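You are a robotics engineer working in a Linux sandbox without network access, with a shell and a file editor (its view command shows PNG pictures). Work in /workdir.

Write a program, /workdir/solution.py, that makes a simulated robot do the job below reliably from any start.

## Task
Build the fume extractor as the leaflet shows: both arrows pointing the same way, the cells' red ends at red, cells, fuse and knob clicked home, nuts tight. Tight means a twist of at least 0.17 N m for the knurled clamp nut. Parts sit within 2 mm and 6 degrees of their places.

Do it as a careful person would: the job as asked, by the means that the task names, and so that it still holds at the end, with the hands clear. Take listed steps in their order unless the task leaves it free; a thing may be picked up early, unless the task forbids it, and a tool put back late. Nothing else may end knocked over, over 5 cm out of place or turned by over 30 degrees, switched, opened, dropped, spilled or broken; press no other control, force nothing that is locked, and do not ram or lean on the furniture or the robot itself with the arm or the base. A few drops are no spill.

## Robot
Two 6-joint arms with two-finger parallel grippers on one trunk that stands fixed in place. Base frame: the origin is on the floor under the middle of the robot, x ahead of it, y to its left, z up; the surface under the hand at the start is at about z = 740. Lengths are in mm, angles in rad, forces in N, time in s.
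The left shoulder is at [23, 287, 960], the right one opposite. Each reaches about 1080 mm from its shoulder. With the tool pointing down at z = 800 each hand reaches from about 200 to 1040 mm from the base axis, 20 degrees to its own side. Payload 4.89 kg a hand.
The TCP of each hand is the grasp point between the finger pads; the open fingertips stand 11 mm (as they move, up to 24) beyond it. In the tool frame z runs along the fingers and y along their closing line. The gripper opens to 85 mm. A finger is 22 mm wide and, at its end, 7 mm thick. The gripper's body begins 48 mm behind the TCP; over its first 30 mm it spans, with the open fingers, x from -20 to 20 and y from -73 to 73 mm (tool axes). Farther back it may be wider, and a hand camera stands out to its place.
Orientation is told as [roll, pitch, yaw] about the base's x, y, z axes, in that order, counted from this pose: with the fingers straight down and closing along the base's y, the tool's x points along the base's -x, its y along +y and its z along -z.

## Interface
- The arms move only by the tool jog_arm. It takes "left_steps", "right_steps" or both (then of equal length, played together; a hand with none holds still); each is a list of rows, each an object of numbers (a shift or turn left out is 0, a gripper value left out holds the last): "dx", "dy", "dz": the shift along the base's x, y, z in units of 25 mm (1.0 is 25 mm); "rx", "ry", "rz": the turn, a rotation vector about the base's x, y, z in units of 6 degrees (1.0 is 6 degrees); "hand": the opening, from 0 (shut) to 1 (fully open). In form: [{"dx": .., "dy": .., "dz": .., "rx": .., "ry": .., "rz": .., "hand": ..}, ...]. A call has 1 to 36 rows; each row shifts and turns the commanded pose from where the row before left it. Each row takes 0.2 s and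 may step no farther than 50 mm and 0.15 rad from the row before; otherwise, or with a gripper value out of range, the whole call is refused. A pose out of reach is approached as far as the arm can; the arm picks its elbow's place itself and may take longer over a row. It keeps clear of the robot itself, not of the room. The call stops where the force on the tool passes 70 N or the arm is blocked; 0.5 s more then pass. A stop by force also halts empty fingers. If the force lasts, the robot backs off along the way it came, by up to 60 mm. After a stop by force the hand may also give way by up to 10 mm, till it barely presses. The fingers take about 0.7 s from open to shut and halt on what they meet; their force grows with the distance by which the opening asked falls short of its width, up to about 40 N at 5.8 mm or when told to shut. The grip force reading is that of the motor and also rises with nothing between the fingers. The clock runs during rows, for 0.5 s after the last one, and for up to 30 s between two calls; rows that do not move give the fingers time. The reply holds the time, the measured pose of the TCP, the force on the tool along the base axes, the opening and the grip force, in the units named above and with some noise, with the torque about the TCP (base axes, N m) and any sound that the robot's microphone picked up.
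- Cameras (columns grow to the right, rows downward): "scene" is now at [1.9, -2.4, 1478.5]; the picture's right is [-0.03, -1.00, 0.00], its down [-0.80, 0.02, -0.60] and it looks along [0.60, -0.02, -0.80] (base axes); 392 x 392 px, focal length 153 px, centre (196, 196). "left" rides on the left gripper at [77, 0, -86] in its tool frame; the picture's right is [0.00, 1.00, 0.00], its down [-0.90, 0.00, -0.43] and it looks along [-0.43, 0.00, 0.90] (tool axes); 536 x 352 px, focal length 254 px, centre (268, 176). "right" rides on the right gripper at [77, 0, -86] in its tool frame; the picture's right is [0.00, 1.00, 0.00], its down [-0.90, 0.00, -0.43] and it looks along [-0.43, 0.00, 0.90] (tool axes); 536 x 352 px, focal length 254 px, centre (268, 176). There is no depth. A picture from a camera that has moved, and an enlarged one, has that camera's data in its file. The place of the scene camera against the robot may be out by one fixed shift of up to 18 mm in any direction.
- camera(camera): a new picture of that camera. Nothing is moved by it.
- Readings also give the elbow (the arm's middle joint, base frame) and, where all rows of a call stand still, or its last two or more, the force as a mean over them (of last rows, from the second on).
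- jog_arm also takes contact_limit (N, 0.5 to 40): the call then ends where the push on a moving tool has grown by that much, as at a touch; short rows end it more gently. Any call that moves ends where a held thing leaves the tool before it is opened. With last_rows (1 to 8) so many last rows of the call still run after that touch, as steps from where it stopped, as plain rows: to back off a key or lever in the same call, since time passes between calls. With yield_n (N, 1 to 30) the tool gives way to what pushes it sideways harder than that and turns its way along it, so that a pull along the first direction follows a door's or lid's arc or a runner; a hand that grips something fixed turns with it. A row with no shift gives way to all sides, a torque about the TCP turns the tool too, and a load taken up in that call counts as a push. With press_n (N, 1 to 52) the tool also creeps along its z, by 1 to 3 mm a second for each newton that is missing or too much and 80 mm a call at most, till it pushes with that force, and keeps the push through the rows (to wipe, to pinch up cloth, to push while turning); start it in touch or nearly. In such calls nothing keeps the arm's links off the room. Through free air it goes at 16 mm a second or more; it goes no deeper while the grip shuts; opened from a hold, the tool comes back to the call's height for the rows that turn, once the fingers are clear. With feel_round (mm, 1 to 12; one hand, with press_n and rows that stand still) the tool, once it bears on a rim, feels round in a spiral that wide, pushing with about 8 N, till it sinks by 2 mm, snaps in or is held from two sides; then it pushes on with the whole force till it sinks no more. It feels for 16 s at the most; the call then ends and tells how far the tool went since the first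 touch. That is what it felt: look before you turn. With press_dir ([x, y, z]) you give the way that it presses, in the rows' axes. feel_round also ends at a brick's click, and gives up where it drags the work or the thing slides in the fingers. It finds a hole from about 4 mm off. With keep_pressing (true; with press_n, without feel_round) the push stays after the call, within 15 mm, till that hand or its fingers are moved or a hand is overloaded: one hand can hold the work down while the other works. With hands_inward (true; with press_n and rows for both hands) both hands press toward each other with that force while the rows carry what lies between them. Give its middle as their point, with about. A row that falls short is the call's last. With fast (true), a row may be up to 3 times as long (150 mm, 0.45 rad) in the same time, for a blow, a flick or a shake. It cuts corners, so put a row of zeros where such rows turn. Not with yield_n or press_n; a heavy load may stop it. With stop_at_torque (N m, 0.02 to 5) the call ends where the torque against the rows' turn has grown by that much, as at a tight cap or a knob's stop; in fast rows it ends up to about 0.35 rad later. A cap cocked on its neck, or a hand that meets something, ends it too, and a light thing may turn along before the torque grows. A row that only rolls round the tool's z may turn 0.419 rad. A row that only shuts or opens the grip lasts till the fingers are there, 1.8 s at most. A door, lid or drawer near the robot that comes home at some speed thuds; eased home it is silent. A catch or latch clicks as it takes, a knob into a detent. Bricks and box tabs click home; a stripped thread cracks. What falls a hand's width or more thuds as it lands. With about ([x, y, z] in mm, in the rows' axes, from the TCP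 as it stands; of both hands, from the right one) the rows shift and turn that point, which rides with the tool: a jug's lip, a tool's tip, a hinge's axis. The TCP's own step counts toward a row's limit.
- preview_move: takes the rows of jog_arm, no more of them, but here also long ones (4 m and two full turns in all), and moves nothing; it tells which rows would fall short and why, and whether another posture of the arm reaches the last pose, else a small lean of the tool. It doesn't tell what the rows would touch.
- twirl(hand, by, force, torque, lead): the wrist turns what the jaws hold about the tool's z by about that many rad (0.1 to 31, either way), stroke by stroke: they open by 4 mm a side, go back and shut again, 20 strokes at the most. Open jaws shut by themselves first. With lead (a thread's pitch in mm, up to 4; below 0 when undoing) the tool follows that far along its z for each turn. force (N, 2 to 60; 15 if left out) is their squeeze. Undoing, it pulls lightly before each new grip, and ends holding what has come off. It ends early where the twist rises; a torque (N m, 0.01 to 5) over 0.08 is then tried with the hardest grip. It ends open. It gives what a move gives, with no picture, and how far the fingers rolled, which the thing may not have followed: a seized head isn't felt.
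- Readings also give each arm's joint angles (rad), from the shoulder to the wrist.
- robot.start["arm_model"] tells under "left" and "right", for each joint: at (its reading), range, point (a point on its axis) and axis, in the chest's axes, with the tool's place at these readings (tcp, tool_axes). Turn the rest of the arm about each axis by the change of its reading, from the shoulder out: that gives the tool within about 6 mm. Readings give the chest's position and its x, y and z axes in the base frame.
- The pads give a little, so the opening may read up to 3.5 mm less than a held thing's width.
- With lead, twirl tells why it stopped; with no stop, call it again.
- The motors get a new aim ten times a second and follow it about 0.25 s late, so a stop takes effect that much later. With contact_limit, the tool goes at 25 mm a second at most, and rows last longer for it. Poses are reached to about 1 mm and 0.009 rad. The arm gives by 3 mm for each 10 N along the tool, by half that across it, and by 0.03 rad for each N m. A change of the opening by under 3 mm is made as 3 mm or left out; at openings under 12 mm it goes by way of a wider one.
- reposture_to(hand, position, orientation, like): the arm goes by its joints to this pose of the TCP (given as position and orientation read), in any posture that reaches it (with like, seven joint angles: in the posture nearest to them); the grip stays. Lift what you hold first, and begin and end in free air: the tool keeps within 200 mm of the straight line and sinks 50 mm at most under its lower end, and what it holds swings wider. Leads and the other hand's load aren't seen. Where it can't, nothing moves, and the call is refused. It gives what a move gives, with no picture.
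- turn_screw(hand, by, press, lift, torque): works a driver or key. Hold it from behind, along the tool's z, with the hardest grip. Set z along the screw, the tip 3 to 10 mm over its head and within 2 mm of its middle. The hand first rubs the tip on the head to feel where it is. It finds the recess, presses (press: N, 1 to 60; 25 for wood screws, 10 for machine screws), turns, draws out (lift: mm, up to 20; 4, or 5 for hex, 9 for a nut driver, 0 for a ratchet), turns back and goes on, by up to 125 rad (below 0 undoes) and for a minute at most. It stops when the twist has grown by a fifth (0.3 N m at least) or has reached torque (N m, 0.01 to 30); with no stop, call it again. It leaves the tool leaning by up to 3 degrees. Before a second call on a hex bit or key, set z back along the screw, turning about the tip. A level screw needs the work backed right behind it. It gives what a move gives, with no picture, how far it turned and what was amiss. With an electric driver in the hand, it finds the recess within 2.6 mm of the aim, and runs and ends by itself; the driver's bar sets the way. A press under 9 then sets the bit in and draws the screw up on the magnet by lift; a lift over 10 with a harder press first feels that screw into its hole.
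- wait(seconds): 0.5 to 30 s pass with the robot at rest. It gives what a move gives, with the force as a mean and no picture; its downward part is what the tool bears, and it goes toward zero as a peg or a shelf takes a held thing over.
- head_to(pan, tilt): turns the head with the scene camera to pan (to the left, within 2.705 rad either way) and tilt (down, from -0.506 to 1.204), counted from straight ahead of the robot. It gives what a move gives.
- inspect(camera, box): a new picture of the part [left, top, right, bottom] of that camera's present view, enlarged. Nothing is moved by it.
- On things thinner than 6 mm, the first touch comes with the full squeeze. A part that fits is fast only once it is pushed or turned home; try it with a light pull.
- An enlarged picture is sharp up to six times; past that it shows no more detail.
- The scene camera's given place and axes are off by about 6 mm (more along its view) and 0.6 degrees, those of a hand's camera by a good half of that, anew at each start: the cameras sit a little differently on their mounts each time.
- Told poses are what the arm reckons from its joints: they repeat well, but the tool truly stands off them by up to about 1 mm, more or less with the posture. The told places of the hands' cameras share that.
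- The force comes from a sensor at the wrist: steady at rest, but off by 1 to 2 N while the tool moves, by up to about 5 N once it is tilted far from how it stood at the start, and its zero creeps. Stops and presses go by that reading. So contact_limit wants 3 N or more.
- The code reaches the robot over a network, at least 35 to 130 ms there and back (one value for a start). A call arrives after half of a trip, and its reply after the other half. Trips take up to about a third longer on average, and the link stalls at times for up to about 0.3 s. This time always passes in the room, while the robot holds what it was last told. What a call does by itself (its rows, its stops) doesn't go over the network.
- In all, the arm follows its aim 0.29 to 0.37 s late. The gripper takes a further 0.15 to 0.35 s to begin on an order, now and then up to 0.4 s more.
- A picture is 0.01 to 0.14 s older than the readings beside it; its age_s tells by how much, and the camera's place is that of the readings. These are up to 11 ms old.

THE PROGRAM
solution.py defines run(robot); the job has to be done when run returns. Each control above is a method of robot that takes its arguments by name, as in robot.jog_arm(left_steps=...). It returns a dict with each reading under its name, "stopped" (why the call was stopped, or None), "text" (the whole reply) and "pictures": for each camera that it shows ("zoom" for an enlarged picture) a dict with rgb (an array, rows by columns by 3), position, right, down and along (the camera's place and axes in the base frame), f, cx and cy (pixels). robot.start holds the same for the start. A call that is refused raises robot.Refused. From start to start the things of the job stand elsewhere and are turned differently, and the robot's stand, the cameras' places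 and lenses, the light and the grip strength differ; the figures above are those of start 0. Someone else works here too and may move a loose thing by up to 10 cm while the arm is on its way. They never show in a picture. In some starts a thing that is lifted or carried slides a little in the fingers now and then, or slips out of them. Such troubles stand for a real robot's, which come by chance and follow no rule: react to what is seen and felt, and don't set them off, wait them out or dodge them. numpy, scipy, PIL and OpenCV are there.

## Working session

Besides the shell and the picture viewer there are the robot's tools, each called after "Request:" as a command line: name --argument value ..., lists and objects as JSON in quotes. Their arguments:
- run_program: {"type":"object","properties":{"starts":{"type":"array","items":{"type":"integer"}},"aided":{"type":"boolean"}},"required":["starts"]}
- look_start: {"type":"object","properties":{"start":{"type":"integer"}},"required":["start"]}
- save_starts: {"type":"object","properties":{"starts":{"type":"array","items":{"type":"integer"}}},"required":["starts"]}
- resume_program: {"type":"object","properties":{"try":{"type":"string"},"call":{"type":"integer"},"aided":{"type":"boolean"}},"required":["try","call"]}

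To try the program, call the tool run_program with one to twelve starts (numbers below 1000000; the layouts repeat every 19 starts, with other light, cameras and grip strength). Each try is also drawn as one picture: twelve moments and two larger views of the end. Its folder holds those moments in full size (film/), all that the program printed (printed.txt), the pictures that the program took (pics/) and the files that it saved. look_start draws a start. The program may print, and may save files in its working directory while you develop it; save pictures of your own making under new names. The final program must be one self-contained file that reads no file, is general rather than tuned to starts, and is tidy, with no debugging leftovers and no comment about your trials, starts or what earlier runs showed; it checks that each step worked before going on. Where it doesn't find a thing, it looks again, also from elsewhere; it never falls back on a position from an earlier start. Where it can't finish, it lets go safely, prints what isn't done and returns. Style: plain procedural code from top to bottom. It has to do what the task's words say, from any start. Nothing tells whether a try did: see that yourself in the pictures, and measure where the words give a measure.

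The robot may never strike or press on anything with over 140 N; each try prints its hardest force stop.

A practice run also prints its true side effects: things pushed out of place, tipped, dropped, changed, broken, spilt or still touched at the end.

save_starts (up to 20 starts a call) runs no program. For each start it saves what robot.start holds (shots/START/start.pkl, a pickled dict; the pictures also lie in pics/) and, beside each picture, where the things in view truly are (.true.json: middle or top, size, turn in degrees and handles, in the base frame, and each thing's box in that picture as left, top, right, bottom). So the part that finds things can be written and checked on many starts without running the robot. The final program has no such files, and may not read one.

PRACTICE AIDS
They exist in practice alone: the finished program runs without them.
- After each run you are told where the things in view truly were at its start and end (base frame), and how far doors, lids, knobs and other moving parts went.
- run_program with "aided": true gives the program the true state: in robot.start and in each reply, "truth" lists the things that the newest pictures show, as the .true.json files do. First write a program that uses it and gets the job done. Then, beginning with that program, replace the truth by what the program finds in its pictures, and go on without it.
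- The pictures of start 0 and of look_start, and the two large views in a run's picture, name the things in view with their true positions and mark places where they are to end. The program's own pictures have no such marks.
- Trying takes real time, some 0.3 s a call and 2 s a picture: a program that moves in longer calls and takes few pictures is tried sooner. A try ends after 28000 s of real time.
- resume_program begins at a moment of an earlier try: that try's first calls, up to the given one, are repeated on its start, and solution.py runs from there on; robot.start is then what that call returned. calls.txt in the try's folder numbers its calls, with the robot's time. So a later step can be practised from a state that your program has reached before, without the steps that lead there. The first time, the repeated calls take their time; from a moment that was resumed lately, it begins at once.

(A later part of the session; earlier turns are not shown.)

```bash
cd /workdir; cat src/ca_fit.py src/cb_find.py
```

```text
# ---------------------------------------------------------------- fitting models to pictures

def eye_of(view):
    """The true pose of the camera that took the view."""
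    return view.told @ MOUNT[view.camera]


def project(view, points):
    local = carry(inv(eye_of(view)), points)
    return local[..., :2] / np.maximum(local[..., 2:], 1.0) * view.f + view.middle


def sight(view, pixel):
    """The camera's place and the direction of the ray through a pixel."""
    eye = eye_of(view)
    flat = (np.asarray(pixel, float) - view.middle) / view.f
    return eye[:3, 3], unit(np.concatenate([flat, np.ones_like(flat[..., :1])], -1) @ eye[:3, :3].T)


def on_level(view, pixel, height):
    origin, ray = sight(view, pixel)
    return origin + ray * ((height - origin[2]) / np.minimum(ray[..., 2:], -1e-3))


def inside(view, pixels, border=3):
    return ((pixels > border) & (pixels < np.array(view.rgb.shape[1::-1]) - border)).all(-1)


def sample(image, pixels):
    where = (pixels - 0.5).astype(np.float32)
    return cv2.remap(image, where[..., 0], where[..., 1], cv2.INTER_LINEAR, borderMode=cv2.BORDER_REPLICATE)


def unhidden(view, points, index, others):
    """Those of the indices whose points the view shows."""
    index = index[inside(view, project(view, points[index]))]
    for model, pose, margin in [(model, pose, -0.15) for model, pose in others] + view.blinds:
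        if len(index):
            index = index[~hidden(model, pose, points[index], eye_of(view)[:3, 3], margin)]
    return index


def edges_in_view(model, T, view, others=(), most=10 ** 6):
    """The indices of the model's edge points that the view should show."""
    to_eye = unit(carry(inv(T), eye_of(view)[:3, 3]) - model.points)
    a, b = (model.n1 * to_eye).sum(1), (model.n2 * to_eye).sum(1)
    shown = (a * b < 0) | (model.sharp & (np.minimum(a, b) > 0) & (np.maximum(a, b) > 0.2))
    index = np.flatnonzero(shown & (np.abs((model.along * to_eye).sum(1)) < 0.96))
    return unhidden(view, carry(T, model.points), index[::1 + len(index) // most], [(model, T), *others])


def find_edges(model, T, view, index, reach):
    """Looks across each edge, up to reach mm, for a step in colour.
    Gives the picture's normals, the pixels found and how clear each step is."""
    points = carry(T, model.points[index])
    pixels = project(view, points)
    along = unit(project(view, points + 0.1 * model.along[index] @ T[:3, :3].T) - pixels)
    across = along[:, ::-1] * (-1, 1)
    per_mm = view.f / np.linalg.norm(T[:3, 3] - view.told[:3, 3])
    span = max(2.0, reach * per_mm)
    step = max(0.5, span / 14)
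    offsets = np.arange(-np.ceil(span / step) - 3, np.ceil(span / step) + 3.5) * step
    line = pixels[:, None] + offsets[None, :, None] * across[:, None]
    side = max(1.0, 0.45 * per_mm)
    profile = sum(sample(view.smooth, line + k * side * along[:, None]) for k in (-1, -0.5, 0, 0.5, 1)) / 5
    slope = np.linalg.norm(profile[:, 4:] + profile[:, 3:-1] - profile[:, 1:-3] - profile[:, :-4], axis=2) / 2
    offsets = offsets[3:-3]
    before, here, after = slope[:, :-2], slope[:, 1:-1], slope[:, 2:]
    worth = np.where((here >= before) & (here > after), np.sqrt(here), 0) * np.exp(-(offsets / span) ** 2)
    best = worth.argmax(1)
    before, here, after = (s[np.arange(len(best)), best] for s in (before, here, after))
    found = offsets[best] + step * np.clip(0.5 * (before - after) / np.minimum(before + after - 2 * here, -1e-6), -0.5, 0.5)
    clear = np.where(worth.max(1) > 0, np.clip(here / view.grain - 1, 0, 2) / 2, 0)
    return across, pixels + found[:, None] * across, clear


def edge_errors(view, points, across, found):
    """Each edge's error in mm, and the direction in which its point must move to change it."""
    eye = eye_of(view)
    local = carry(inv(eye), points)
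    normal = np.c_[across, -(across * (found - view.middle)).sum(1) / view.f]
    normal = unit(normal)
    return (local * normal).sum(1), normal @ eye[:3, :3].T


def fit(model, T, views, slack, reaches=(4, 2, 1, 0.6), others=(), pivot=np.eye(4)):
    """Moves the pose T till the model's edges lie on those in the views.
    slack: how far (mm, degrees) it may be expected to move, in the axes that the pivot has in the model."""
    T, pivot = nudge(difference(T)), nudge(difference(pivot))
    start = T @ pivot
    stiff = 1 / np.r_[slack[:3], np.radians(slack[3:])] ** 2
    support = 0.0
    for reach in reaches:
        shown = [(view, edges_in_view(model, T, view, others)) for view in views]
        shown = [(view, index) for view, index in shown if len(index)]
        if not shown:
            break
        points = carry(inv(pivot), np.vstack([model.points[index] for _, index in shown]))
        for _ in range(2):
            found = [find_edges(model, T, view, index, reach) for view, index in shown]
            clear = np.concatenate([f[2] for f in found])
            for width in (1.0, 0.7, 0.5):
                parts = [edge_errors(view, carry(T, model.points[index]), f[0], f[1])
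                         for (view, index), f in zip(shown, found)]
                error = np.concatenate([p[0] for p in parts])
                normal = np.vstack([p[1] for p in parts]) @ (T @ pivot)[:3, :3]
                J = np.c_[normal, np.cross(points, normal)]
                weight = clear / (1 + (error / (0.6 * width * reach)) ** 2) ** 2 / (0.6 * max(reach, 0.8)) ** 2
                pull = J.T @ (weight * error) + stiff * difference(inv(start) @ T @ pivot)
                T = T @ pivot @ nudge(-np.linalg.solve((J.T * weight) @ J + np.diag(stiff), pull)) @ inv(pivot)
        support = float(np.mean(clear * np.exp(-(error / 0.45) ** 2)))
    return SimpleNamespace(T=T, support=support, count=sum(len(index) for _, index in shown))


# ---------------------------------------------------------------- recognising a part

COLOURS = {  # hue (degrees) with its tolerance, saturation from and to, brightness from and to (the table's is about 1)
    "red": (0, 13, 0.42, 1, 0.2, 9), "orange": (24, 10, 0.5, 1, 0.3, 9), "yellow": (52, 14, 0.4, 1, 0.35, 9),
    "green": (130, 30, 0.28, 1, 0.2, 9), "blue": (222, 17, 0.42, 1, 0.22, 9), "purple": (263, 23, 0.36, 1, 0.2, 9),
    "black": (0, 180, 0, 0.45, 0, 0.47), "dark": (0, 180, 0, 0.45, 0, 0.6), "grey": (0, 180, 0, 0.35, 0.28, 0.64),
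    "white": (0, 180, 0, 0.28, 0.55, 9), "pale": (0, 180, 0, 0.15, 0.6, 9), "plain": (0, 180, 0, 0.3, 0.4, 9),
    "hole": (0, 180, 0, 1, 0, 0.48), "cloth": (0, 180, 0.35, 1, 0.1, 9)}


def tint(view, colour):
    """Where the view shows the colour."""
    if colour not in view.maps:
        hue, within, least, most, dark, bright = COLOURS[colour]
        burnt_out = np.float32(255 * S.gain[view.camera].min())
        h, s, v = cv2.split(cv2.cvtColor(np.minimum(view.smooth, burnt_out) / 190, cv2.COLOR_RGB2HSV))
        v /= np.clip(np.percentile(v[::4, ::4], 85), 0.95, 1.4)
        found = (np.abs((h - hue + 180) % 360 - 180) <= within) & (s >= least) & (s <= most) & (v >= dark) & (v <= bright)
        view.maps[colour] = found.astype(np.float32)
    return view.maps[colour]


def edge_maps(view, width):
    """For eight directions, where an edge that faces that way lies within about width pixels."""
    width = int(np.clip(round(width), 1, 12))
    if width not in view.maps:
        image = cv2.GaussianBlur(view.smooth, (0, 0), 0.3 + 0.15 * width)
        dx, dy = (cv2.Sobel(image, cv2.CV_32F, *order) / 8 for order in ((1, 0), (0, 1)))
        xx, yy, xy = (dx * dx).sum(2), (dy * dy).sum(2), (dx * dy).sum(2)
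        strength = np.sqrt(xx + yy) * (1.5 + 0.15 * width) / view.grain
        strength = np.clip(strength - 1, 0, None) / (strength + 2)
        facing = np.arctan2(2 * xy, xx - yy)
        disc = cv2.getStructuringElement(cv2.MORPH_ELLIPSE, (width // 2 * 2 + 1,) * 2)
        maps = np.array([cv2.GaussianBlur(cv2.dilate(strength * np.clip(np.cos(facing - k * np.pi / 4), 0, 1) ** 2, disc),
                                          (0, 0), 0.5 * width) for k in range(8)], np.float32)
        view.maps[width] = maps - 0.6 * maps.mean(0)
    return view.maps[width]


def cells_of(view, points, shifts):
    """The picture's cell for each point under each shift, as a flat index."""
    eye, (rows, columns) = eye_of(view), view.rgb.shape[:2]
    local = carry(inv(eye), points).astype(np.float32).T[:, None] + (shifts @ eye[:3, :3]).astype(np.float32).T[:, :, None]
    u, v = local[:2] * (view.f / np.maximum(local[2], 1)) + view.middle[:, None, None].astype(np.float32)
    return np.clip(v, 0, rows - 1).astype(int) * columns + np.clip(u, 0, columns - 1).astype(int)


def colour_match(paint, model, T, views, shifts, others):
    """For each shift, how well the views show the model's colours where they should."""
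    total, weights = np.zeros(len(shifts)), 1e-6
    if not paint:
        return total
    points, normals = (np.vstack([p[k] for p in paint]) for k in (1, 2))
    group = np.concatenate([[k] * len(p[1]) for k, p in enumerate(paint)])
    points, normals = carry(T, points), normals @ T[:3, :3].T
    for view in views:
        facing = (unit(view.told[:3, 3] - points) * normals).sum(1)
        index = unhidden(view, points, np.flatnonzero(facing > 0.15), [(model, T), *others])
        for k in np.unique(group[index]):
            spots = index[group[index] == k][:40]
            weight = (2.0 if k == 0 else 1.0) * facing[spots].mean() * min(1.0, len(spots) / min(8, len(paint[k][1])))
            total += weight * tint(view, paint[k][0]).ravel()[cells_of(view, points[spots], shifts)].mean(1)
            weights += weight
    return total / weights


def match(model, paint, T, views, step, counts, others=(), along=np.eye(3)):
    """Tries the pose under a grid of shifts along three axes. Gives the best score with its pose."""
    shifts = step * np.stack(np.meshgrid(*[np.arange(-n, n + 1) for n in counts]), -1).reshape(-1, 3) @ along.T
    total, seen = np.zeros(len(shifts)), 10
    for view in views:
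        index = edges_in_view(model, T, view, others, most=240)
        if len(index):
            points = carry(T, model.points[index])
            run = project(view, points + 0.1 * model.along[index] @ T[:3, :3].T) - project(view, points)
            facing = np.round(np.arctan2(run[:, 0], -run[:, 1]) / (np.pi / 8)).astype(int) % 8
            maps = edge_maps(view, step * view.f / np.linalg.norm(T[:3, 3] - view.told[:3, 3]))
            total += maps.ravel()[cells_of(view, points, shifts) + facing * maps[0].size].sum(1)
            seen += len(index)
    score = total / seen
    best = np.argsort(-score)[:150]
    score = score[best] + 0.4 * colour_match(paint, model, T, views, shifts[best], others)
    return score.max(), frame(shifts[best[score.argmax()]]) @ T


def best_match(matches):
    return max(matches, key=lambda scored: scored[0])[1]


def about(point, change, T):
    """The pose T turned about a point."""
    return frame(point) @ change @ frame(-np.asarray(point)) @ T


def settle(kind, T, views, others, slack=(3, 3, 3, 8, 8, 8), reaches=(2.5, 1.5, 1, 0.6), pivot=None):
    """Fits a part from near its pose, and rates the result by edges and colours.
    A sheen may hide a colour, so colours count for less where the edges agree very well."""
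    found = fit(kind.model, T, views, slack, reaches, others, frame(kind.middle) if pivot is None else pivot)
    found.colour = colour_match(kind.paint, kind.model, found.T, views, np.zeros((1, 3)), others)[0]
    edges = found.support / kind.shows * min(1.0, found.count / 60)
    found.worth = edges * (found.colour + (1 - found.colour) * np.interp(edges, (0.7, 0.92), (0, 0.55)))
    return found


def recognise(kind, poses, views, others, spread=5, coarse=False):
    """The best poses of the part that can be reached from these rough ones, which are the rougher if coarse."""
    step = 1.5 + kind.size / 45
    rough = [match(kind.model, kind.paint, T, views, 1.7 * step if coarse else step, (spread, spread, 3), others) for T in poses]
    fits = []
    for _, T in sorted(rough, key=lambda scored: -scored[0])[:10 if coarse else 4]:
        for degrees, stride in [(13, step), (9, step)] * coarse + [(9, 0.6 * step), (9, 0.6 * step), (4, 0.6 * step)]:
            middle = carry(T, kind.middle)
            near = [T] + [about(middle, turn(axis, side * degrees), T) for axis in (X, Y, Z) for side in (-1, 1)]
            T = best_match(match(kind.model, kind.paint, N, views, stride, (2, 2, 2), others) for N in near)
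        fits.append(settle(kind, T, views, others))
    return fits


def best_of(finds):
    return max(finds, key=lambda found: found.worth)
```

```bash
cd /workdir; cat src/d_arm.py src/e_room.py
```

```text
# ---------------------------------------------------------------- the arms

SIDE, OTHER = {"left": 1, "right": -1}, {"left": "right", "right": "left"}
DOWN = frame(R=np.diag([-1.0, 1.0, -1.0]))
STILL = {"dx": 0.0}
UPPER_ARM, FOREARM, WRIST_OFFSET, WRIST, HAND = 425.0, 392.0, 134.0, 100.0, 242.0


def call(name, **arguments):
    """Makes a call and notes its readings and clicks. One that is refused counts as stopped."""
    try:
        reply = getattr(S.robot, name)(**arguments)
    except S.robot.Refused as refusal:
        return {"stopped": f"refused: {refusal}"}
    if "left_position" in reply:
        S.now = reply
    S.clicks += any(line.startswith("heard") and ("snap" in line or "click" in line) for line in reply["text"].splitlines())
    return reply


def reading(hand, name):
    return np.array(S.now[hand + "_" + name], float)


def tool(hand):
    """The tool's pose, counted the way that its camera's place is."""
    R = Rotation.from_euler("xyz", reading(hand, "orientation")).as_matrix()
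    return frame(reading(hand, "position") + S.offset[hand], R) @ DOWN


def opening(hand):
    return int(round(float(reading(hand, "opening"))))


def jaws(hand):
    """How far apart the pads' faces are."""
    return round(S.held.width) if S.held is not None and S.held.hand == hand else max(0, opening(hand))


def held_pose():
    return tool(S.held.hand) @ inv(S.held.G)


def shoulder_of(hand):
    return np.add(S.robot.start["arm_model"][hand]["point"][0], S.robot.start["chest position"])


def posture(hand, T):
    """How the arm stands, elbow up, with its tool at T: its angles, its links, and whether it gets there."""
    side, z, shoulder = SIDE[hand], T[:3, 2], shoulder_of(hand)
    wrist = T[:3, 3] - HAND * z
    out = wrist - shoulder
    radius = max(np.hypot(out[0], out[1]), WRIST_OFFSET)
    heading = np.arctan2(out[1], out[0]) + side * np.arcsin(WRIST_OFFSET / radius)
    ahead, across = np.array([[np.cos(heading), np.sin(heading), 0], [-np.sin(heading), np.cos(heading), 0]])
    link = unit(np.cross(z, across))
    inner = wrist - WRIST * link
    end = inner + side * WRIST_OFFSET * across
    span = np.linalg.norm(end - shoulder)
    bend = np.arccos(np.clip((UPPER_ARM ** 2 + span ** 2 - FOREARM ** 2) / (2 * UPPER_ARM * span), -1, 1))
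    rise = np.arctan2((end - shoulder)[2], (end - shoulder) @ ahead) + bend
    elbow = shoulder + UPPER_ARM * (np.cos(rise) * ahead + np.sin(rise) * Z)
    angles = np.array([heading, -np.arctan2(link[2], link @ ahead), np.arcsin(np.clip(z @ across, -1, 1)),
                       np.arctan2(np.cross(link, T[:3, 0]) @ z, -link @ T[:3, 0])])
    links = [(elbow, end), (end + side * 20 * across, inner), (inner - 20 * link, wrist), (wrist - 20 * z, wrist + 70 * z)]
    good = 240 < span < UPPER_ARM + FOREARM - 8 and radius > 260 and abs(angles[2]) < 1.25 and abs(angles[3]) < 2.88
    return SimpleNamespace(angles=angles, links=links, span=span, good=good)


def between(hand, A, B, stride):
    """Poses from A to B on a straight line, the wrist turning the way that its joints allow."""
    a, b = posture(hand, A).angles, posture(hand, B).angles
    shares = np.linspace(0, 1, 9)

    def pose(share):
        angles = a + share * (b - a)
        R = Rotation.from_euler("ZYX", angles[:3]) * Rotation.from_rotvec(Z * angles[3])
        return frame(A[:3, 3] + share * (B - A)[:3, 3], R.as_matrix()) @ DOWN

    swing = 8 * max(np.linalg.norm(difference(inv(pose(s)) @ pose(t))[3:]) for s, t in zip(shares, shares[1:]))
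    count = int(np.ceil(max(1, np.linalg.norm((B - A)[:3, 3]) / stride, swing / 0.14)))
    return [pose((k + 1) / count) for k in range(count)]


def row(A, B):
    turned = Rotation.from_matrix(B[:3, :3] @ A[:3, :3].T).as_rotvec(degrees=True)
    return dict(zip(("dx", "dy", "dz", "rx", "ry", "rz"), np.r_[(B - A)[:3, 3] / 25, turned / 6].tolist()))


def move(hand, *goals, stride=45.0, width=None, rest=0, **options):
    """Takes the tool through the goals, with a pause at each corner. Tells whether it was stopped."""
    rows, pose = [], tool(hand)
    for goal in goals:
        poses = [pose] + between(hand, pose, goal, stride)
        rows += [STILL] * bool(rows) + [row(A, B) for A, B in zip(poses, poses[1:])]
        pose = goal
    rows += [STILL] * rest
    if width is not None:
        rows[0] = dict(rows[0], hand=float(width / FULL_OPENING))
    return any(call("jog_arm", **{hand + "_steps": rows[first:first + 36]}, **options)["stopped"]
               for first in range(0, len(rows), 36))


def set_grip(hand, width):
    call("jog_arm", **{hand + "_steps": [{"hand": float(np.clip(width / FULL_OPENING, 0, 1))}]})


def press(hand, forces):
    """Presses straight down with one force after another till something clicks, then eases off. Tells whether it clicked."""
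    clicks, rows = S.clicks, {hand + "_steps": [STILL] * 7}
    for force in forces:
        if S.clicks == clicks:
            call("jog_arm", **rows, press_n=force, press_dir=[0, 0, -1])
    call("jog_arm", **rows, press_n=2, press_dir=[0, 0, -1])
    return S.clicks > clicks


def feel_round(hand, width):
    """Rubs the held part round on what it has met till it sinks in, then eases off."""
    call("jog_arm", **{hand + "_steps": [STILL] * 3}, press_n=6, press_dir=[0, 0, -1], feel_round=width)
    press(hand, ())


# ---------------------------------------------------------------- what is in the way

MAP_CORNER, MAP_SIZE, REACHES = np.array([-480, -700]), (900, 1400), np.array([0, 1, 2, 3, 4, 6, 9])
SHARED, SIDE_WALL, BACK_WALL = 330.0, 735.0, 330.0  # how far from the board's middle an arm may go: across, outward, ahead
SHOULDER = 275.0  # how near it may come to the other arm's first axis
LINK_SKIN = 50 * np.r_[ring(1, 0, sides=10), ring(0.7, -0.7, sides=8), [-Z]]


def things(without=None):
    """The models and poses of all that is known to lie about."""
    return [(HOUSING, S.housing), (FIXTURES, S.board), (LEAFLET, S.board)] + [
        (part.kind.model, part.T) for part in S.parts if part is not without and part.T is not None]


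def map_cell(points):
    cell = np.round(np.asarray(points)[..., :2] - S.board[:2, 3] - MAP_CORNER).astype(int)
    return np.clip(cell[..., 0], 0, MAP_SIZE[0] - 1), np.clip(cell[..., 1], 0, MAP_SIZE[1] - 1)


def map_places(x, y):
    return np.stack(np.meshgrid(x, y, indexing="ij"), -1) + S.board[:2, 3] + MAP_CORNER


def table_height():
    return S.board[2, 3] - BOARD


def obstacles(without=None):
    """The height of everything, millimetre by millimetre, and the greatest height within each of the reaches."""
    heights = S.cloth + np.float32(table_height())
    for model, T in things(without):
        for corners, planes in zip(model.corners, model.planes):
            corners, normals = carry(T, corners), planes[:, :3] @ T[:3, :3].T
            x, y = map_cell(corners)
            covered = np.zeros((np.ptp(x) + 1, np.ptp(y) + 1), np.uint8)
            cv2.fillConvexPoly(covered, cv2.convexHull(np.c_[y - y.min(), x - x.min()].astype(np.int32)), 1)
            up = normals[:, 2] > 0.2
            places = map_places(np.arange(x.min(), x.max() + 1), np.arange(y.min(), y.max() + 1))
            tops = ((normals @ T[:3, 3] - planes[:, 3])[up] - places @ normals[up, :2].T) / normals[up, 2]
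            region = heights[x.min():x.max() + 1, y.min():y.max() + 1]
            np.maximum(region, covered * np.minimum(tops.min(2, initial=9999), corners[:, 2].max()), out=region)
    return np.array([cv2.dilate(heights, cv2.getStructuringElement(cv2.MORPH_ELLIPSE, (2 * r + 1,) * 2)) for r in REACHES])


def clearance(room, points):
    """About how near the points come to anything, up to the largest reach; below 0 if they are inside."""
    x, y = map_cell(points)
    above = (points[:, 2] - room[:, x, y]).min(1)
    return min(above[0], REACHES[-1], np.hypot(REACHES[:-1], np.maximum(above[1:], 0)).min())


def arm_clearance(room, hand, T, width):
    """The clearance of the gripper's body and the arm's links; below 0 also where the arm cannot or may not go."""
    arm = posture(hand, T)
    if not arm.good:
        return -1.0
    spine = np.vstack([np.linspace(a, b, 2 + int(np.linalg.norm(b - a) / 30)) for a, b in arm.links])
    points = np.r_[carry(T, gripper(width).body), (spine[:, None] + LINK_SKIN).reshape(-1, 3)]
    outward = SIDE[hand] * (points[:, 1] - S.board[1, 3])
    if outward.min() < -SHARED or outward.max() > SIDE_WALL or points[:, 0].max() > S.board[0, 3] + BACK_WALL:
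        return -1.0
    return min(clearance(room, points), np.linalg.norm((points - shoulder_of(OTHER[hand]))[:, :2], axis=1).min() - SHOULDER)


def in_free_air(room, hand, T, width, load=np.zeros((0, 3))):
    lower = shift(z=-8) @ T
    return arm_clearance(room, hand, lower, width) > 5 and clearance(room, carry(lower, np.r_[gripper(width).fingers, load])) > 8


def fly(hand, goal, width=None, rest=0):
    """Takes the tool to the goal: straight up as far as needed, across, and straight down. Tells whether it got there."""
    room, start, widest = obstacles(), tool(hand), max(jaws(hand), round(width or 0))
    load = np.zeros((0, 3)) if S.held is None else carry(inv(S.held.G), S.held.kind.crust)
    lowest = min(start[2, 3], goal[2, 3])
    for level in np.arange(lowest, max(lowest + 1, table_height() + 300), 15):
        up, over = (shift(z=max(0, level - T[2, 3])) @ T for T in (start, goal))
        if all(in_free_air(room, hand, T, widest, load) for T in [up] + between(hand, up, over, 20)):
            break
    if up[2, 3] > start[2, 3] and move(hand, up, stride=30):
        return False
    stopped = move(hand, over, width=width, rest=rest if over[2, 3] == goal[2, 3] else 0)
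    if not stopped and over[2, 3] > goal[2, 3]:
        stopped = move(hand, goal, stride=25, rest=rest)
    S.idle_force = reading(hand, "contact_force")
    return not stopped and np.linalg.norm((tool(hand) - goal)[:3, 3]) < 4


def felt(hand):
    """The force on the resting tool, counted from what it read in free air."""
    return reading(hand, "contact_force") - S.idle_force


def park(hand):
    """Takes the hand aside, to where its camera looks at the housing."""
    fly(hand, aimed(carry(S.board, 70 * Z), 650, -68 * SIDE[hand], 35), FULL_OPENING, rest=2)


def travel(hand, goal, width=None, rest=0):
    """Makes this the working hand, and takes it to the goal."""
    if S.working != hand:
        park(S.working)
        S.working = hand
    return fly(hand, goal, width, rest)


def approach(hand, goal, width=None):
    """Travels to the goal, the last of the way down slowly and ready to stop at a touch."""
    return travel(hand, shift(z=35) @ goal, width) and not move(hand, goal, stride=5, rest=2, contact_limit=10)


# ---------------------------------------------------------------- taking pictures

def view_of(camera, shot):
    rgb = np.asarray(shot["rgb"])
    R = Rotation.from_matrix(np.stack([shot["right"], shot["down"], shot["along"]], 1)).as_matrix()
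    smooth = cv2.GaussianBlur((rgb * S.gain[camera]).astype(np.float32), (0, 0), 0.7)
    blinds = [(gripper(jaws(OTHER[camera])).whole, tool(OTHER[camera]), 1.0), (gripper(jaws(camera)).blind, tool(camera), 1.0)]
    return SimpleNamespace(camera=camera, rgb=rgb, smooth=smooth, told=frame(shot["position"], R), f=shot["f"],
                           middle=np.array([shot["cx"], shot["cy"]]), blinds=blinds, grain=3.0, maps={})


def viewpoint(hand, T):
    """Where a picture would be taken from with the tool at T."""
    shot = S.robot.start["pictures"][hand]
    return SimpleNamespace(camera=hand, rgb=shot["rgb"], told=T @ PLACE[hand], f=shot["f"],
                           middle=np.array([shot["cx"], shot["cy"]]), blinds=[(gripper(jaws(hand)).blind, T, 1.0)])


def picture(hand, points=None, border=0.0):
    """A new view from a hand's camera, enlarged round the points and a border (mm) if there are any."""
    if points is None:
        shot = call("camera", camera=hand)["pictures"][hand]
    else:
        wide = viewpoint(hand, tool(hand))
        size = np.array(wide.rgb.shape[1::-1])
        pixels = np.clip(project(wide, np.vstack([points + border * step for step in (X, -X, Y, -Y, Z, -Z)])), 0, size)
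        span = size * np.clip((np.ptp(pixels, axis=0) / size).max(), 1 / 6, 1)
        corner = np.clip((pixels.min(0) + pixels.max(0) - span) / 2, 0, size - span)
        shot = call("inspect", camera=hand, box=np.r_[corner, corner + span].tolist())["pictures"]["zoom"]
    R = np.stack([shot["right"], shot["down"], shot["along"]], 1)
    S.offset[hand] = (frame(shot["position"], R) @ inv(PLACE[hand]))[:3, 3] - reading(hand, "position")
    return view_of(hand, shot)


def aimed(point, distance, yaw, tilt=0.0):
    """The tool's pose that puts a point a little above the middle of the picture, clear of the fingers."""
    T = turn(Z, yaw) @ turn(Y, -tilt) @ DOWN
    return frame(point - carry(T @ CAMERA, (0, -0.07 * distance, distance))) @ T


def hand_for(point):
    """The hand on the point's side, or the working one if the point is near the middle."""
    aside = point[1] - S.board[1, 3]
    return S.working if abs(aside) < 100 else "left" if aside > 0 else "right"


def look_at(part):
    """Two close views of the part's place, from well apart directions."""
    point, size = carry(part.T, part.kind.middle), part.kind.size
    hand, room, others, views, used = hand_for(point), obstacles(), things(part), [], []
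    spots = point + 0.3 * size * np.r_[ring(1, 0, sides=6), [Z]]
    for _ in range(2):
        options = []
        for yaw, tilt, distance in itertools.product(range(-150, 151, 30), (0, 15), (150 + size, 210 + size)):
            T = aimed(point, distance, yaw, tilt)
            if all(abs(yaw - other) >= 60 for other in used) and in_free_air(room, hand, T, jaws(hand)):
                shown = len(unhidden(viewpoint(hand, T), spots, np.arange(len(spots)), others))
                swing = abs(abs(yaw - used[-1]) - 90) if used else abs(yaw)
                options.append((swing - 30 * shown + distance - tilt, yaw, T))
        if not options:
            break
        _, yaw, T = min(options, key=lambda option: option[0])
        used.append(yaw)
        travel(hand, T, rest=2)
        views.append(picture(hand, spots, 0.45 * size + 8))
    return views


# ---------------------------------------------------------------- finding the housing and truing the cameras

def biggest_blob(mask):
    count, _, stats, middles = cv2.connectedComponentsWithStats(mask.astype(np.uint8))
    return middles[1 + stats[1:, cv2.CC_STAT_AREA].argmax()] if count > 1 else None


def pads_seen(hand):
    """The pose of the hand's own pads in its camera."""
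    pads = gripper(opening(hand)).pads
    view = picture(hand, carry(tool(hand), pads.hull), 9)
    view.blinds = []
    paint = [("black", *skin(solid)) for solid in pads.corners[:2]]
    rough = match(pads, paint, tool(hand), [view], 1.2, (6, 6, 6))[1]
    found = fit(pads, rough, [view], (4, 4, 4, 0.4, 0.4, 0.4), (2, 1.2, 0.7, 0.5))
    return SimpleNamespace(seen=inv(eye_of(view)) @ found.T, told=view.told, support=found.support)


def housing_in(view, step, slack):
    """Fits the housing to the view, from about where it was; with a step (mm), after a search round that place."""
    others = things()[1:] + ([] if S.held is None else [(S.held.kind.model, held_pose())])
    rough = match(HOUSING, (), S.housing, [view], step, (4, 4, 4), others)[1] if step else S.housing
    found = fit(HOUSING, rough, [view], slack, (2.5, 1.5, 1, 0.6), others)
    return SimpleNamespace(T=found.T, seen=inv(eye_of(view)) @ found.T, told=view.told, support=found.support)


def check_housing():
    """Measures the housing's small play anew with the working hand's camera. Tells whether it is still there."""
    S.housing = S.sites[S.working]
    view = picture(S.working, carry(S.housing, HOUSING.hull), 10)
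    found = housing_in(view, 0, (0.25, 0.25, 0.08, 0.02, 0.02, 0.12))
    if found.support > 0.25:
        S.housing = found.T
    return found.support > 0.25


def side_views(points):
    """The waiting hand's view of the points, set right by where it shows the housing."""
    view = picture(OTHER[S.working], np.r_[points, carry(S.housing, HOUSING.hull)], 6)
    found = housing_in(view, 1.5, (3, 3, 3, 0.3, 0.3, 0.3))
    view.told = S.housing @ inv(found.T) @ view.told
    return [view] if found.support > 0.25 else []


def place_camera(hand, offsets):
    """Sets the camera's told place on the tool: of its offsets from the tool's readings, the share that turned with the tool."""
    A = np.vstack([np.c_[T[:3, :3], np.eye(3)] for T, _ in offsets] + [0.3 * np.eye(6)])
    b = np.concatenate([offset for _, offset in offsets] + [np.zeros(6)])
    PLACE[hand] = frame(np.linalg.solve(A.T @ A, A.T @ b)[:3]) @ PLACE[hand]


def true_camera(hand, pads, sightings):
    """Sets the camera's mount so that it sees the pads on the hand, and the housing in one place from everywhere."""
    ray = axes(5 * Z, Y, 5 * Z - CAMERA[:3, 3])

    def errors(x):
        mount, housing = nudge(x[:6]), S.housing @ nudge(x[6:])
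        rows = [x[:6] / (5, 5, 5, 0.008, 0.008, 0.008)]
        rows += [difference(inv(ray) @ PLACE[hand] @ mount @ p.seen @ ray) / (0.1, 0.1, 0.4, 0.01, 0.01, 0.01) for p in pads]
        rows += [difference(inv(housing) @ s.told @ mount @ s.seen) / (0.5, 0.5, 0.6, 0.003, 0.003, 0.002) for s in sightings]
        return np.concatenate(rows)

    x = least_squares(errors, np.zeros(12), loss="soft_l1", x_scale=np.tile(np.repeat([1, 0.005], 3), 2)).x
    MOUNT[hand] = nudge(x[:6])
    S.housing = S.sites[hand] = S.housing @ nudge(x[6:])
    S.board = S.housing @ shift(z=-FEET)
```

```bash
cd /workdir; cat src/f_start.py
```

```text
def find_housing():
    """The housing's pose, if a hand's camera shows it from where it is."""
    paint = [("orange", *skin(HOUSING.corners[0])), ("black", *skin(HOUSING.corners[1]))]
    for view in sorted((picture(hand) for hand in SIDE), key=lambda view: -tint(view, "orange").sum()):
        pixel = biggest_blob(cv2.morphologyEx(tint(view, "orange"), cv2.MORPH_OPEN, np.ones((3, 3))))
        if pixel is not None:
            place = on_level(view, pixel, TABLE + 30) - 20 * Z
            rough = [match(HOUSING, paint, frame(place) @ turn(Z, yaw), [view], 5, (9, 9, 2)) for yaw in range(0, 360, 6)]
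            T = match(HOUSING, paint, best_match(rough), [view], 2, (3, 3, 4))[1]
            found = fit(HOUSING, T, [view], (5, 5, 5, 0.5, 0.5, 3))
            if found.support > 0.25:
                return found.T
    return None


def wake(robot):
    S.robot, S.now, S.working, S.held, S.parts, S.misses, S.clicks = robot, robot.start, "right", None, [], [], 0
    S.offset, S.sites = {hand: np.zeros(3) for hand in SIDE}, {}
    S.cloth = np.zeros(MAP_SIZE, np.float32)
    S.gain = {hand: 190 / np.median(np.reshape(robot.start["pictures"][hand]["rgb"][:200], (-1, 3)), 0) for hand in SIDE}
    for hand in SIDE:
        PLACE[hand], MOUNT[hand] = CAMERA, np.eye(4)


def get_ready():
    """Finds the housing and trues both cameras on it. Tells whether that worked."""
    pads = {hand: [pads_seen(hand)] for hand in SIDE}
    S.housing = S.board = np.eye(4)
    for hand in SIDE:
        true_camera(hand, pads[hand], [])
    found = find_housing()
    for ahead, aside in ((560, 180), (460, 260), (660, 260)):
        if found is None:
            for hand in SIDE:
                move(hand, shift(ahead, SIDE[hand] * aside, TABLE + 380) @ DOWN, rest=2)
            found = find_housing()
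    if found is None:
        return False
    S.housing = S.board = found
    for hand in SIDE:
        sightings, offsets = [], []
        for yaw, tilt in ((-90, 0), (-45, 15), (0, 0), (45, 15), (90, 0)):
            goal = aimed(carry(S.housing, 30 * Z), 240, yaw, tilt)
            if in_free_air(obstacles(), hand, goal, 85) and travel(hand, goal, rest=3):
                sightings.append(housing_in(picture(hand, carry(S.housing, HOUSING.hull), 10), 2.0, (3, 3, 3, 1, 1, 1)))
                offsets.append((tool(hand), S.offset[hand]))
        sightings = [sighting for sighting in sightings if sighting.support > 0.3]
        if len(sightings) < 2:
            return False
        place_camera(hand, offsets)
        pads[hand].append(pads_seen(hand))
        true_camera(hand, [p for p in pads[hand] if p.support > 0.3], sightings)
    return True


# ---------------------------------------------------------------- finding the loose parts

LOOKOUTS = [(10, -170, 70), (-110, 0, 0), (10, 170, -70), (-190, -200, -20), (-190, 200, 20),
            (50, 0, 110), (50, 0, -110), (60, 280, 10), (60, -280, -10), (-260, 0, 90)]
SEARCH_ORDER = [CELL, CARBON, DUST, COVER, FAN, KNOB, FUSE, NUT, PLEATED, GUARD]
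SURE, FAIR, POOR = 0.7, 0.5, 0.3  # how well a find agrees with the pictures


def loose_parts():
    return [part for part in S.parts if not part.built]


def lose(part, last):
    """Notes that it is no longer known where the part is."""
    part.T, part.worth, part.last = None, 0.0, last


def silhouette(view, models, grow=2):
    """Where the view shows these models."""
    mask, eye = np.zeros(view.rgb.shape[:2], np.uint8), inv(eye_of(view))
    for model, T, *_ in models:
        for corners in model.corners:
            corners = carry(T, corners)
            if carry(eye, corners)[:, 2].min() > 5:
                cv2.fillConvexPoly(mask, cv2.convexHull(np.clip(project(view, corners), -9999, 9999).astype(np.int32)), 1)
    return cv2.dilate(mask, np.ones((2 * grow + 1,) * 2)) > 0


def cloth_in(view):
    """Large coloured patches that are no part of the kit."""
    mask = (tint(view, "cloth") > tint(view, "blue")) & ~silhouette(view, things() + view.blinds)
    width = int(view.f * 22 / (view.told[2, 3] - table_height()))
    seeds = cv2.erode(mask.astype(np.uint8), np.ones((width, width))) > 0
    labels = cv2.connectedComponents(cv2.morphologyEx(mask.astype(np.uint8), cv2.MORPH_OPEN, np.ones((5, 5))))[1]
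    return np.isin(labels, labels[seeds]) & (labels > 0)


def map_cloth(views):
    """Notes where cloth lies about, as heaps that rise from their edges."""
    places = map_places(np.arange(0, MAP_SIZE[0], 2), np.arange(0, MAP_SIZE[1], 2))
    points = np.dstack([places, np.full(places.shape[:2], table_height() + 3)])
    yes, no = np.zeros((2, *places.shape[:2]), bool)
    for view in views:
        pixels = project(view, points)
        shown = inside(view, pixels) & (sample(silhouette(view, things()[2:] + view.blinds).astype(np.uint8), pixels) == 0)
        cloth = sample(cloth_in(view).astype(np.uint8), pixels) > 0
        yes, no = yes | shown & cloth, no | shown & ~cloth
    inward = 2 * cv2.distanceTransform((yes & ~no).astype(np.uint8), cv2.DIST_L2, 3)
    S.cloth = cv2.resize(np.minimum(1.3 * inward, 75), MAP_SIZE[::-1])


def lying_at(kind, rests, origin, ray, heights):
    """The poses in which the part might lie with its middle on a line that runs down from the origin:
    on what is under its middle, and on what it would meet first."""
    middles = origin + ray * np.arange(1200.0)[:, None]
    middles, poses = middles[middles[:, 2] < table_height() + 150], []
    for rest in rests:
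        points = carry(rest, kind.crust - kind.middle)
        under = np.argmax(middles[:, 2] + points[:, 2].min() < heights[map_cell(middles)] + 1)
        swept = middles[under::-4, None] + points
        back = 4 * np.flatnonzero((swept[..., 2] < heights[map_cell(swept)]).any(1)).max(initial=0)
        poses += [frame(middles[under] - up * ray) @ rest @ frame(-kind.middle) for up in (0, back)[:1 + (back > 15)]]
    return poses


def edge_on(kind, T, view):
    """Whether this is a plate seen from its edge, when any rib looks like it."""
    return bool(kind.thick) and abs(T[:3, 1] @ unit(T[:3, 3] - view.told[:3, 3])) < 0.3


def taken(point, within):
    """Whether a known part has its middle near the point."""
    return any(np.linalg.norm(carry(part.T, part.kind.middle) - point) < within for part in S.parts if part.T is not None)


def missed(kind, T):
    """Whether a close look has found no such part there."""
    return any(other is kind and np.linalg.norm(point - carry(T, kind.middle)) < 10 for other, point in S.misses)


def free_berths(kind):
    """The poses that a part has in those of the board's places for it which hold no known part."""
    return [S.board @ T for T in kind.berths if not taken(carry(S.board @ T, kind.middle), 20)]


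def in_sight(view, points):
    """The share of the points that lie in the picture and behind no gripper."""
    return len(unhidden(view, points, np.arange(len(points)), ())) / len(points)


def unexplained(kind, view, depth):
    """Where the view shows nothing known that could be taken for such a part.
    depth: 0 leaves out the housing, 1 only its dark electrics when a nut is looked for, 2 nothing of it."""
    alike, covers = ([thing for thing in things() if thing[0] is other.model] for other in (kind, COVER))
    cloth = cv2.dilate(np.uint8(cloth_in(view)), np.ones((5, 5))) > 0
    known = silhouette(view, [*alike, (LEAFLET, S.board), *view.blinds]) | cloth
    if kind in (CELL, FUSE, CARBON, DUST):
        return ~known
    housing = [(HOUSING, S.housing)] if depth == 0 else [(ELECTRICS, S.housing)] if depth == 1 and kind is NUT else []
    return ~known & (~silhouette(view, things()[3:] + housing) | (silhouette(view, covers, 0) & (depth > 0)))


def signs_of(kind, view, depth, width):
    """How much each place of the view stands out like a part this wide: by colour, by darkness or by edges."""
    free = unexplained(kind, view, depth)

    def blurred(image, share):
        return cv2.GaussianBlur(np.float32(image * free), (0, 0), share * width)

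    if kind is NUT:
        inner, outer = (blurred(np.log(view.smooth.max(2) + 5), share) / (blurred(1, share) + 1e-3) for share in (0.25, 0.6))
        return (outer - inner) * blurred(1, 0.25) ** 2 * tint(view, "dark")
    if kind not in (GUARD, PLEATED):
        return blurred(tint(view, kind.paint[0][0]), 0.25) - blurred(tint(view, kind.paint[0][0]), 0.6)
    free &= ~silhouette(view, [(RAISED, S.board)], 3)
    edges = np.array([blurred(np.clip(facing, 0, None), 0.35) for facing in edge_maps(view, 1)])
    return 4 * np.minimum(edges[:4], edges[4:]).max(0)


def likely_poses(kind, view, depth, fallen, room):
    """Sets of rough poses to try: where such a part was last or is kept, then the places where the view suggests one."""
    width = kind.size * view.f / (view.told[2, 3] - table_height())
    signs, peaks = signs_of(kind, view, depth, width), []
    lasts = [part.last for part in loose_parts() if part.kind is kind and part.last is not None]
    yield from ([T] for T in lasts + free_berths(kind))
    for v, u in np.argwhere((signs > 0.03) & (signs == cv2.dilate(signs, np.ones((int(0.6 * width),) * 2)))):
        place = on_level(view, (u + 0.5, v + 0.5), table_height() + 15)
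        x, y, _ = carry(inv(S.board), place)
        away = min((np.linalg.norm(place[:2] - T[:2, 3]) for T in lasts), default=0)
        if -410 < x < 220 and abs(y) < 450:
            peaks.append((signs[v, u] * np.exp(-(away / 300) ** 2), (u + 0.5, v + 0.5)))
    for _, pixel in sorted(peaks, reverse=True)[:0 if kind.thick and not lasts and not depth else 5]:
        poses = lying_at(kind, kind.tumbles if fallen else kind.rests, *sight(view, pixel), room[0])
        yield [T for T in poses if not edge_on(kind, T, view)] or poses


def resting(kind, T, view, room):
    """Slides the pose along the line of sight till the part rests on something, and rates it there."""
    points, floor = carry(T, kind.crust), cv2.erode(room[0], np.ones((5, 5)))
    ray = unit(carry(T, kind.middle) - eye_of(view)[:3, 3])
    for slide in sorted(range(-90, 91), key=abs):
        x, y = map_cell(points + slide * ray)
        heights = points[:, 2] + slide * ray[2]
        if np.mean(heights < floor[x, y] - 0.5) < 0.04 and (heights - room[2, x, y]).min() < 0.5:
            break
    level = frame(kind.middle, T[:3, :3].T)
    found = settle(kind, frame(slide * ray) @ T, [view], things(), (2, 2, 0.1, 3, 3, 3), (1.5, 1, 0.6), level)
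    found.worth *= min(1.0, in_sight(view, carry(found.T, kind.crust)) / 0.9) ** 3
    return found


def seek(kind, view, depth, fallen):
    """Tries to recognise the doubtful parts of a kind in enlarged pictures of the likely places; if fallen, in any pose."""
    parts = [part for part in loose_parts() if part.kind is kind and part.worth < SURE]
    finds = [SimpleNamespace(T=part.T, worth=part.worth) for part in parts if part.T is not None]
    for part in parts:
        part.T, part.worth = None, 0.0
    room = obstacles()
    for poses in likely_poses(kind, view, depth, fallen, room):
        middle, coarse = carry(poses[0], kind.middle), fallen and len(poses) > 1
        spots = middle + kind.size / 4 * box(-1, 1, -1, 1, -0.7, 0.7)
        sure = [np.linalg.norm(carry(found.T, kind.middle) - middle) for found in finds if found.worth >= SURE]
        if len(sure) >= len(parts):
            break
        if min(sure, default=99) > 14 and in_sight(view, spots) == 1 and not taken(middle, 8):
            close = picture(view.camera, spots, (0.85 if coarse else 0.5) * kind.size + 8)
            fits = [resting(kind, found.T, close, room) for found in recognise(kind, poses, [close], things(), 6, coarse)]
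            for found in fits:
                found.worth /= 1 + edge_on(kind, found.T, view)
            if len(poses) == 1:
                fits.append(resting(kind, poses[0], close, room))
            finds.append(best_of(fits))
    for found in sorted(finds, key=lambda found: -found.worth):
        if parts and not missed(kind, found.T) and not taken(carry(found.T, kind.middle), 12):
            if found.worth > FAIR:
                part = parts.pop(0)
                part.T, part.worth = found.T, found.worth
            elif found.worth > POOR:
                S.guesses.append((found.worth, kind, found.T))


def survey(wanted):
    """Looks for all loose parts anew; for those of the wanted kind, from as many places as it takes."""
    views, S.guesses = [], []
    fallen = any(part.kind is wanted and part.last is not None for part in loose_parts())
    for part in loose_parts():
        lose(part, part.last if part.T is None else part.T)
    for count, (x, y, yaw) in enumerate(LOOKOUTS):
        doubtful = [part.kind for part in loose_parts() if part.worth < (SURE if count < 3 else FAIR)]
        kinds = [kind for kind in SEARCH_ORDER if (count < 5 or kind is wanted) and kind in doubtful]
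        point = carry(S.board, (x, y, 0))
        hand, goal = hand_for(point), aimed(point, 380, yaw, -10)
        if (kinds or count < 3) and posture(hand, goal).good and travel(hand, goal, FULL_OPENING, rest=2):
            views.append(picture(hand))
            for kind in kinds:
                anyhow = kind is wanted and (fallen or count >= 5)
                seek(kind, views[-1], (anyhow or count >= 3) + (count >= 5), anyhow)
        if count == 2:
            map_cloth(views)
    guesses = sorted((guess for guess in S.guesses if guess[1] is wanted), key=lambda guess: -guess[0])
    for _, _, T in guesses[:4]:
        missing = [part for part in loose_parts() if part.T is None and part.kind is wanted]
        if missing and not missed(wanted, T):
            missing[0].T = T
            study(missing[0], FAIR)
    if not guesses:
        S.misses.clear()


def steadied(kind, T):
    """The pose of a small part, set level if it is so within what can be measured."""
    up = max((side * T[:3, k] for side in (-1, 1) for k in range(3)), key=lambda axis: axis[2])
    if kind.size > 30 or angle(up, Z) > 2.5:
        return T
    return about(carry(T, kind.middle), nudge(np.r_[0, 0, 0, np.cross(up, Z)]), T)


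def sound(kind, fits, room):
    """The best of the fits, those counting half that sink into something or float."""
    floor = cv2.erode(room[0] - S.cloth, np.ones((15, 15)))
    for found in fits:
        points = carry(found.T, kind.crust)
        x, y = map_cell(points)
        found.worth /= 1 + ((points[:, 2] - floor[x, y]).min() < -4 or (points[:, 2] - room[3, x, y]).min() > 5)
    return best_of(fits)


def study(part, least):
    """Measures the part from close by. Tells whether it is there, with at least this agreement."""
    kind, others, first, room = part.kind, things(part), part.T, obstacles(part)
    for _ in range(2):
        middle, views = carry(part.T, kind.middle), look_at(part)
        if not views:
            break
        found = sound(kind, [settle(kind, part.T, views, others)] + recognise(kind, [part.T], views, others, 3), room)
        for rests in (kind.rests, kind.tumbles):
            if rests is kind.rests or found.worth < 0.6:
                rough = lying_at(kind, rests, middle + 200 * Z, -Z, room[0]) + [shift(z=up) @ part.T for up in (-12, 12, 24)]
                other = sound(kind, recognise(kind, rough, views, others, 5, rests is kind.tumbles), room)
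                found = other if other.worth > found.worth + 0.03 else found
        part.T, part.worth = steadied(kind, found.T), found.worth
        if found.worth < POOR or found.worth > 0.8 or np.linalg.norm(carry(part.T, kind.middle) - middle) < 5:
            break
    T, worth = part.T, part.worth
    lose(part, first if part.last is None else part.last)
    if not views or worth < least or taken(carry(T, kind.middle), 8):
        S.misses.append((kind, carry(first, kind.middle)))
        return False
    part.T, part.worth, part.last = T, worth, T
    return True
```

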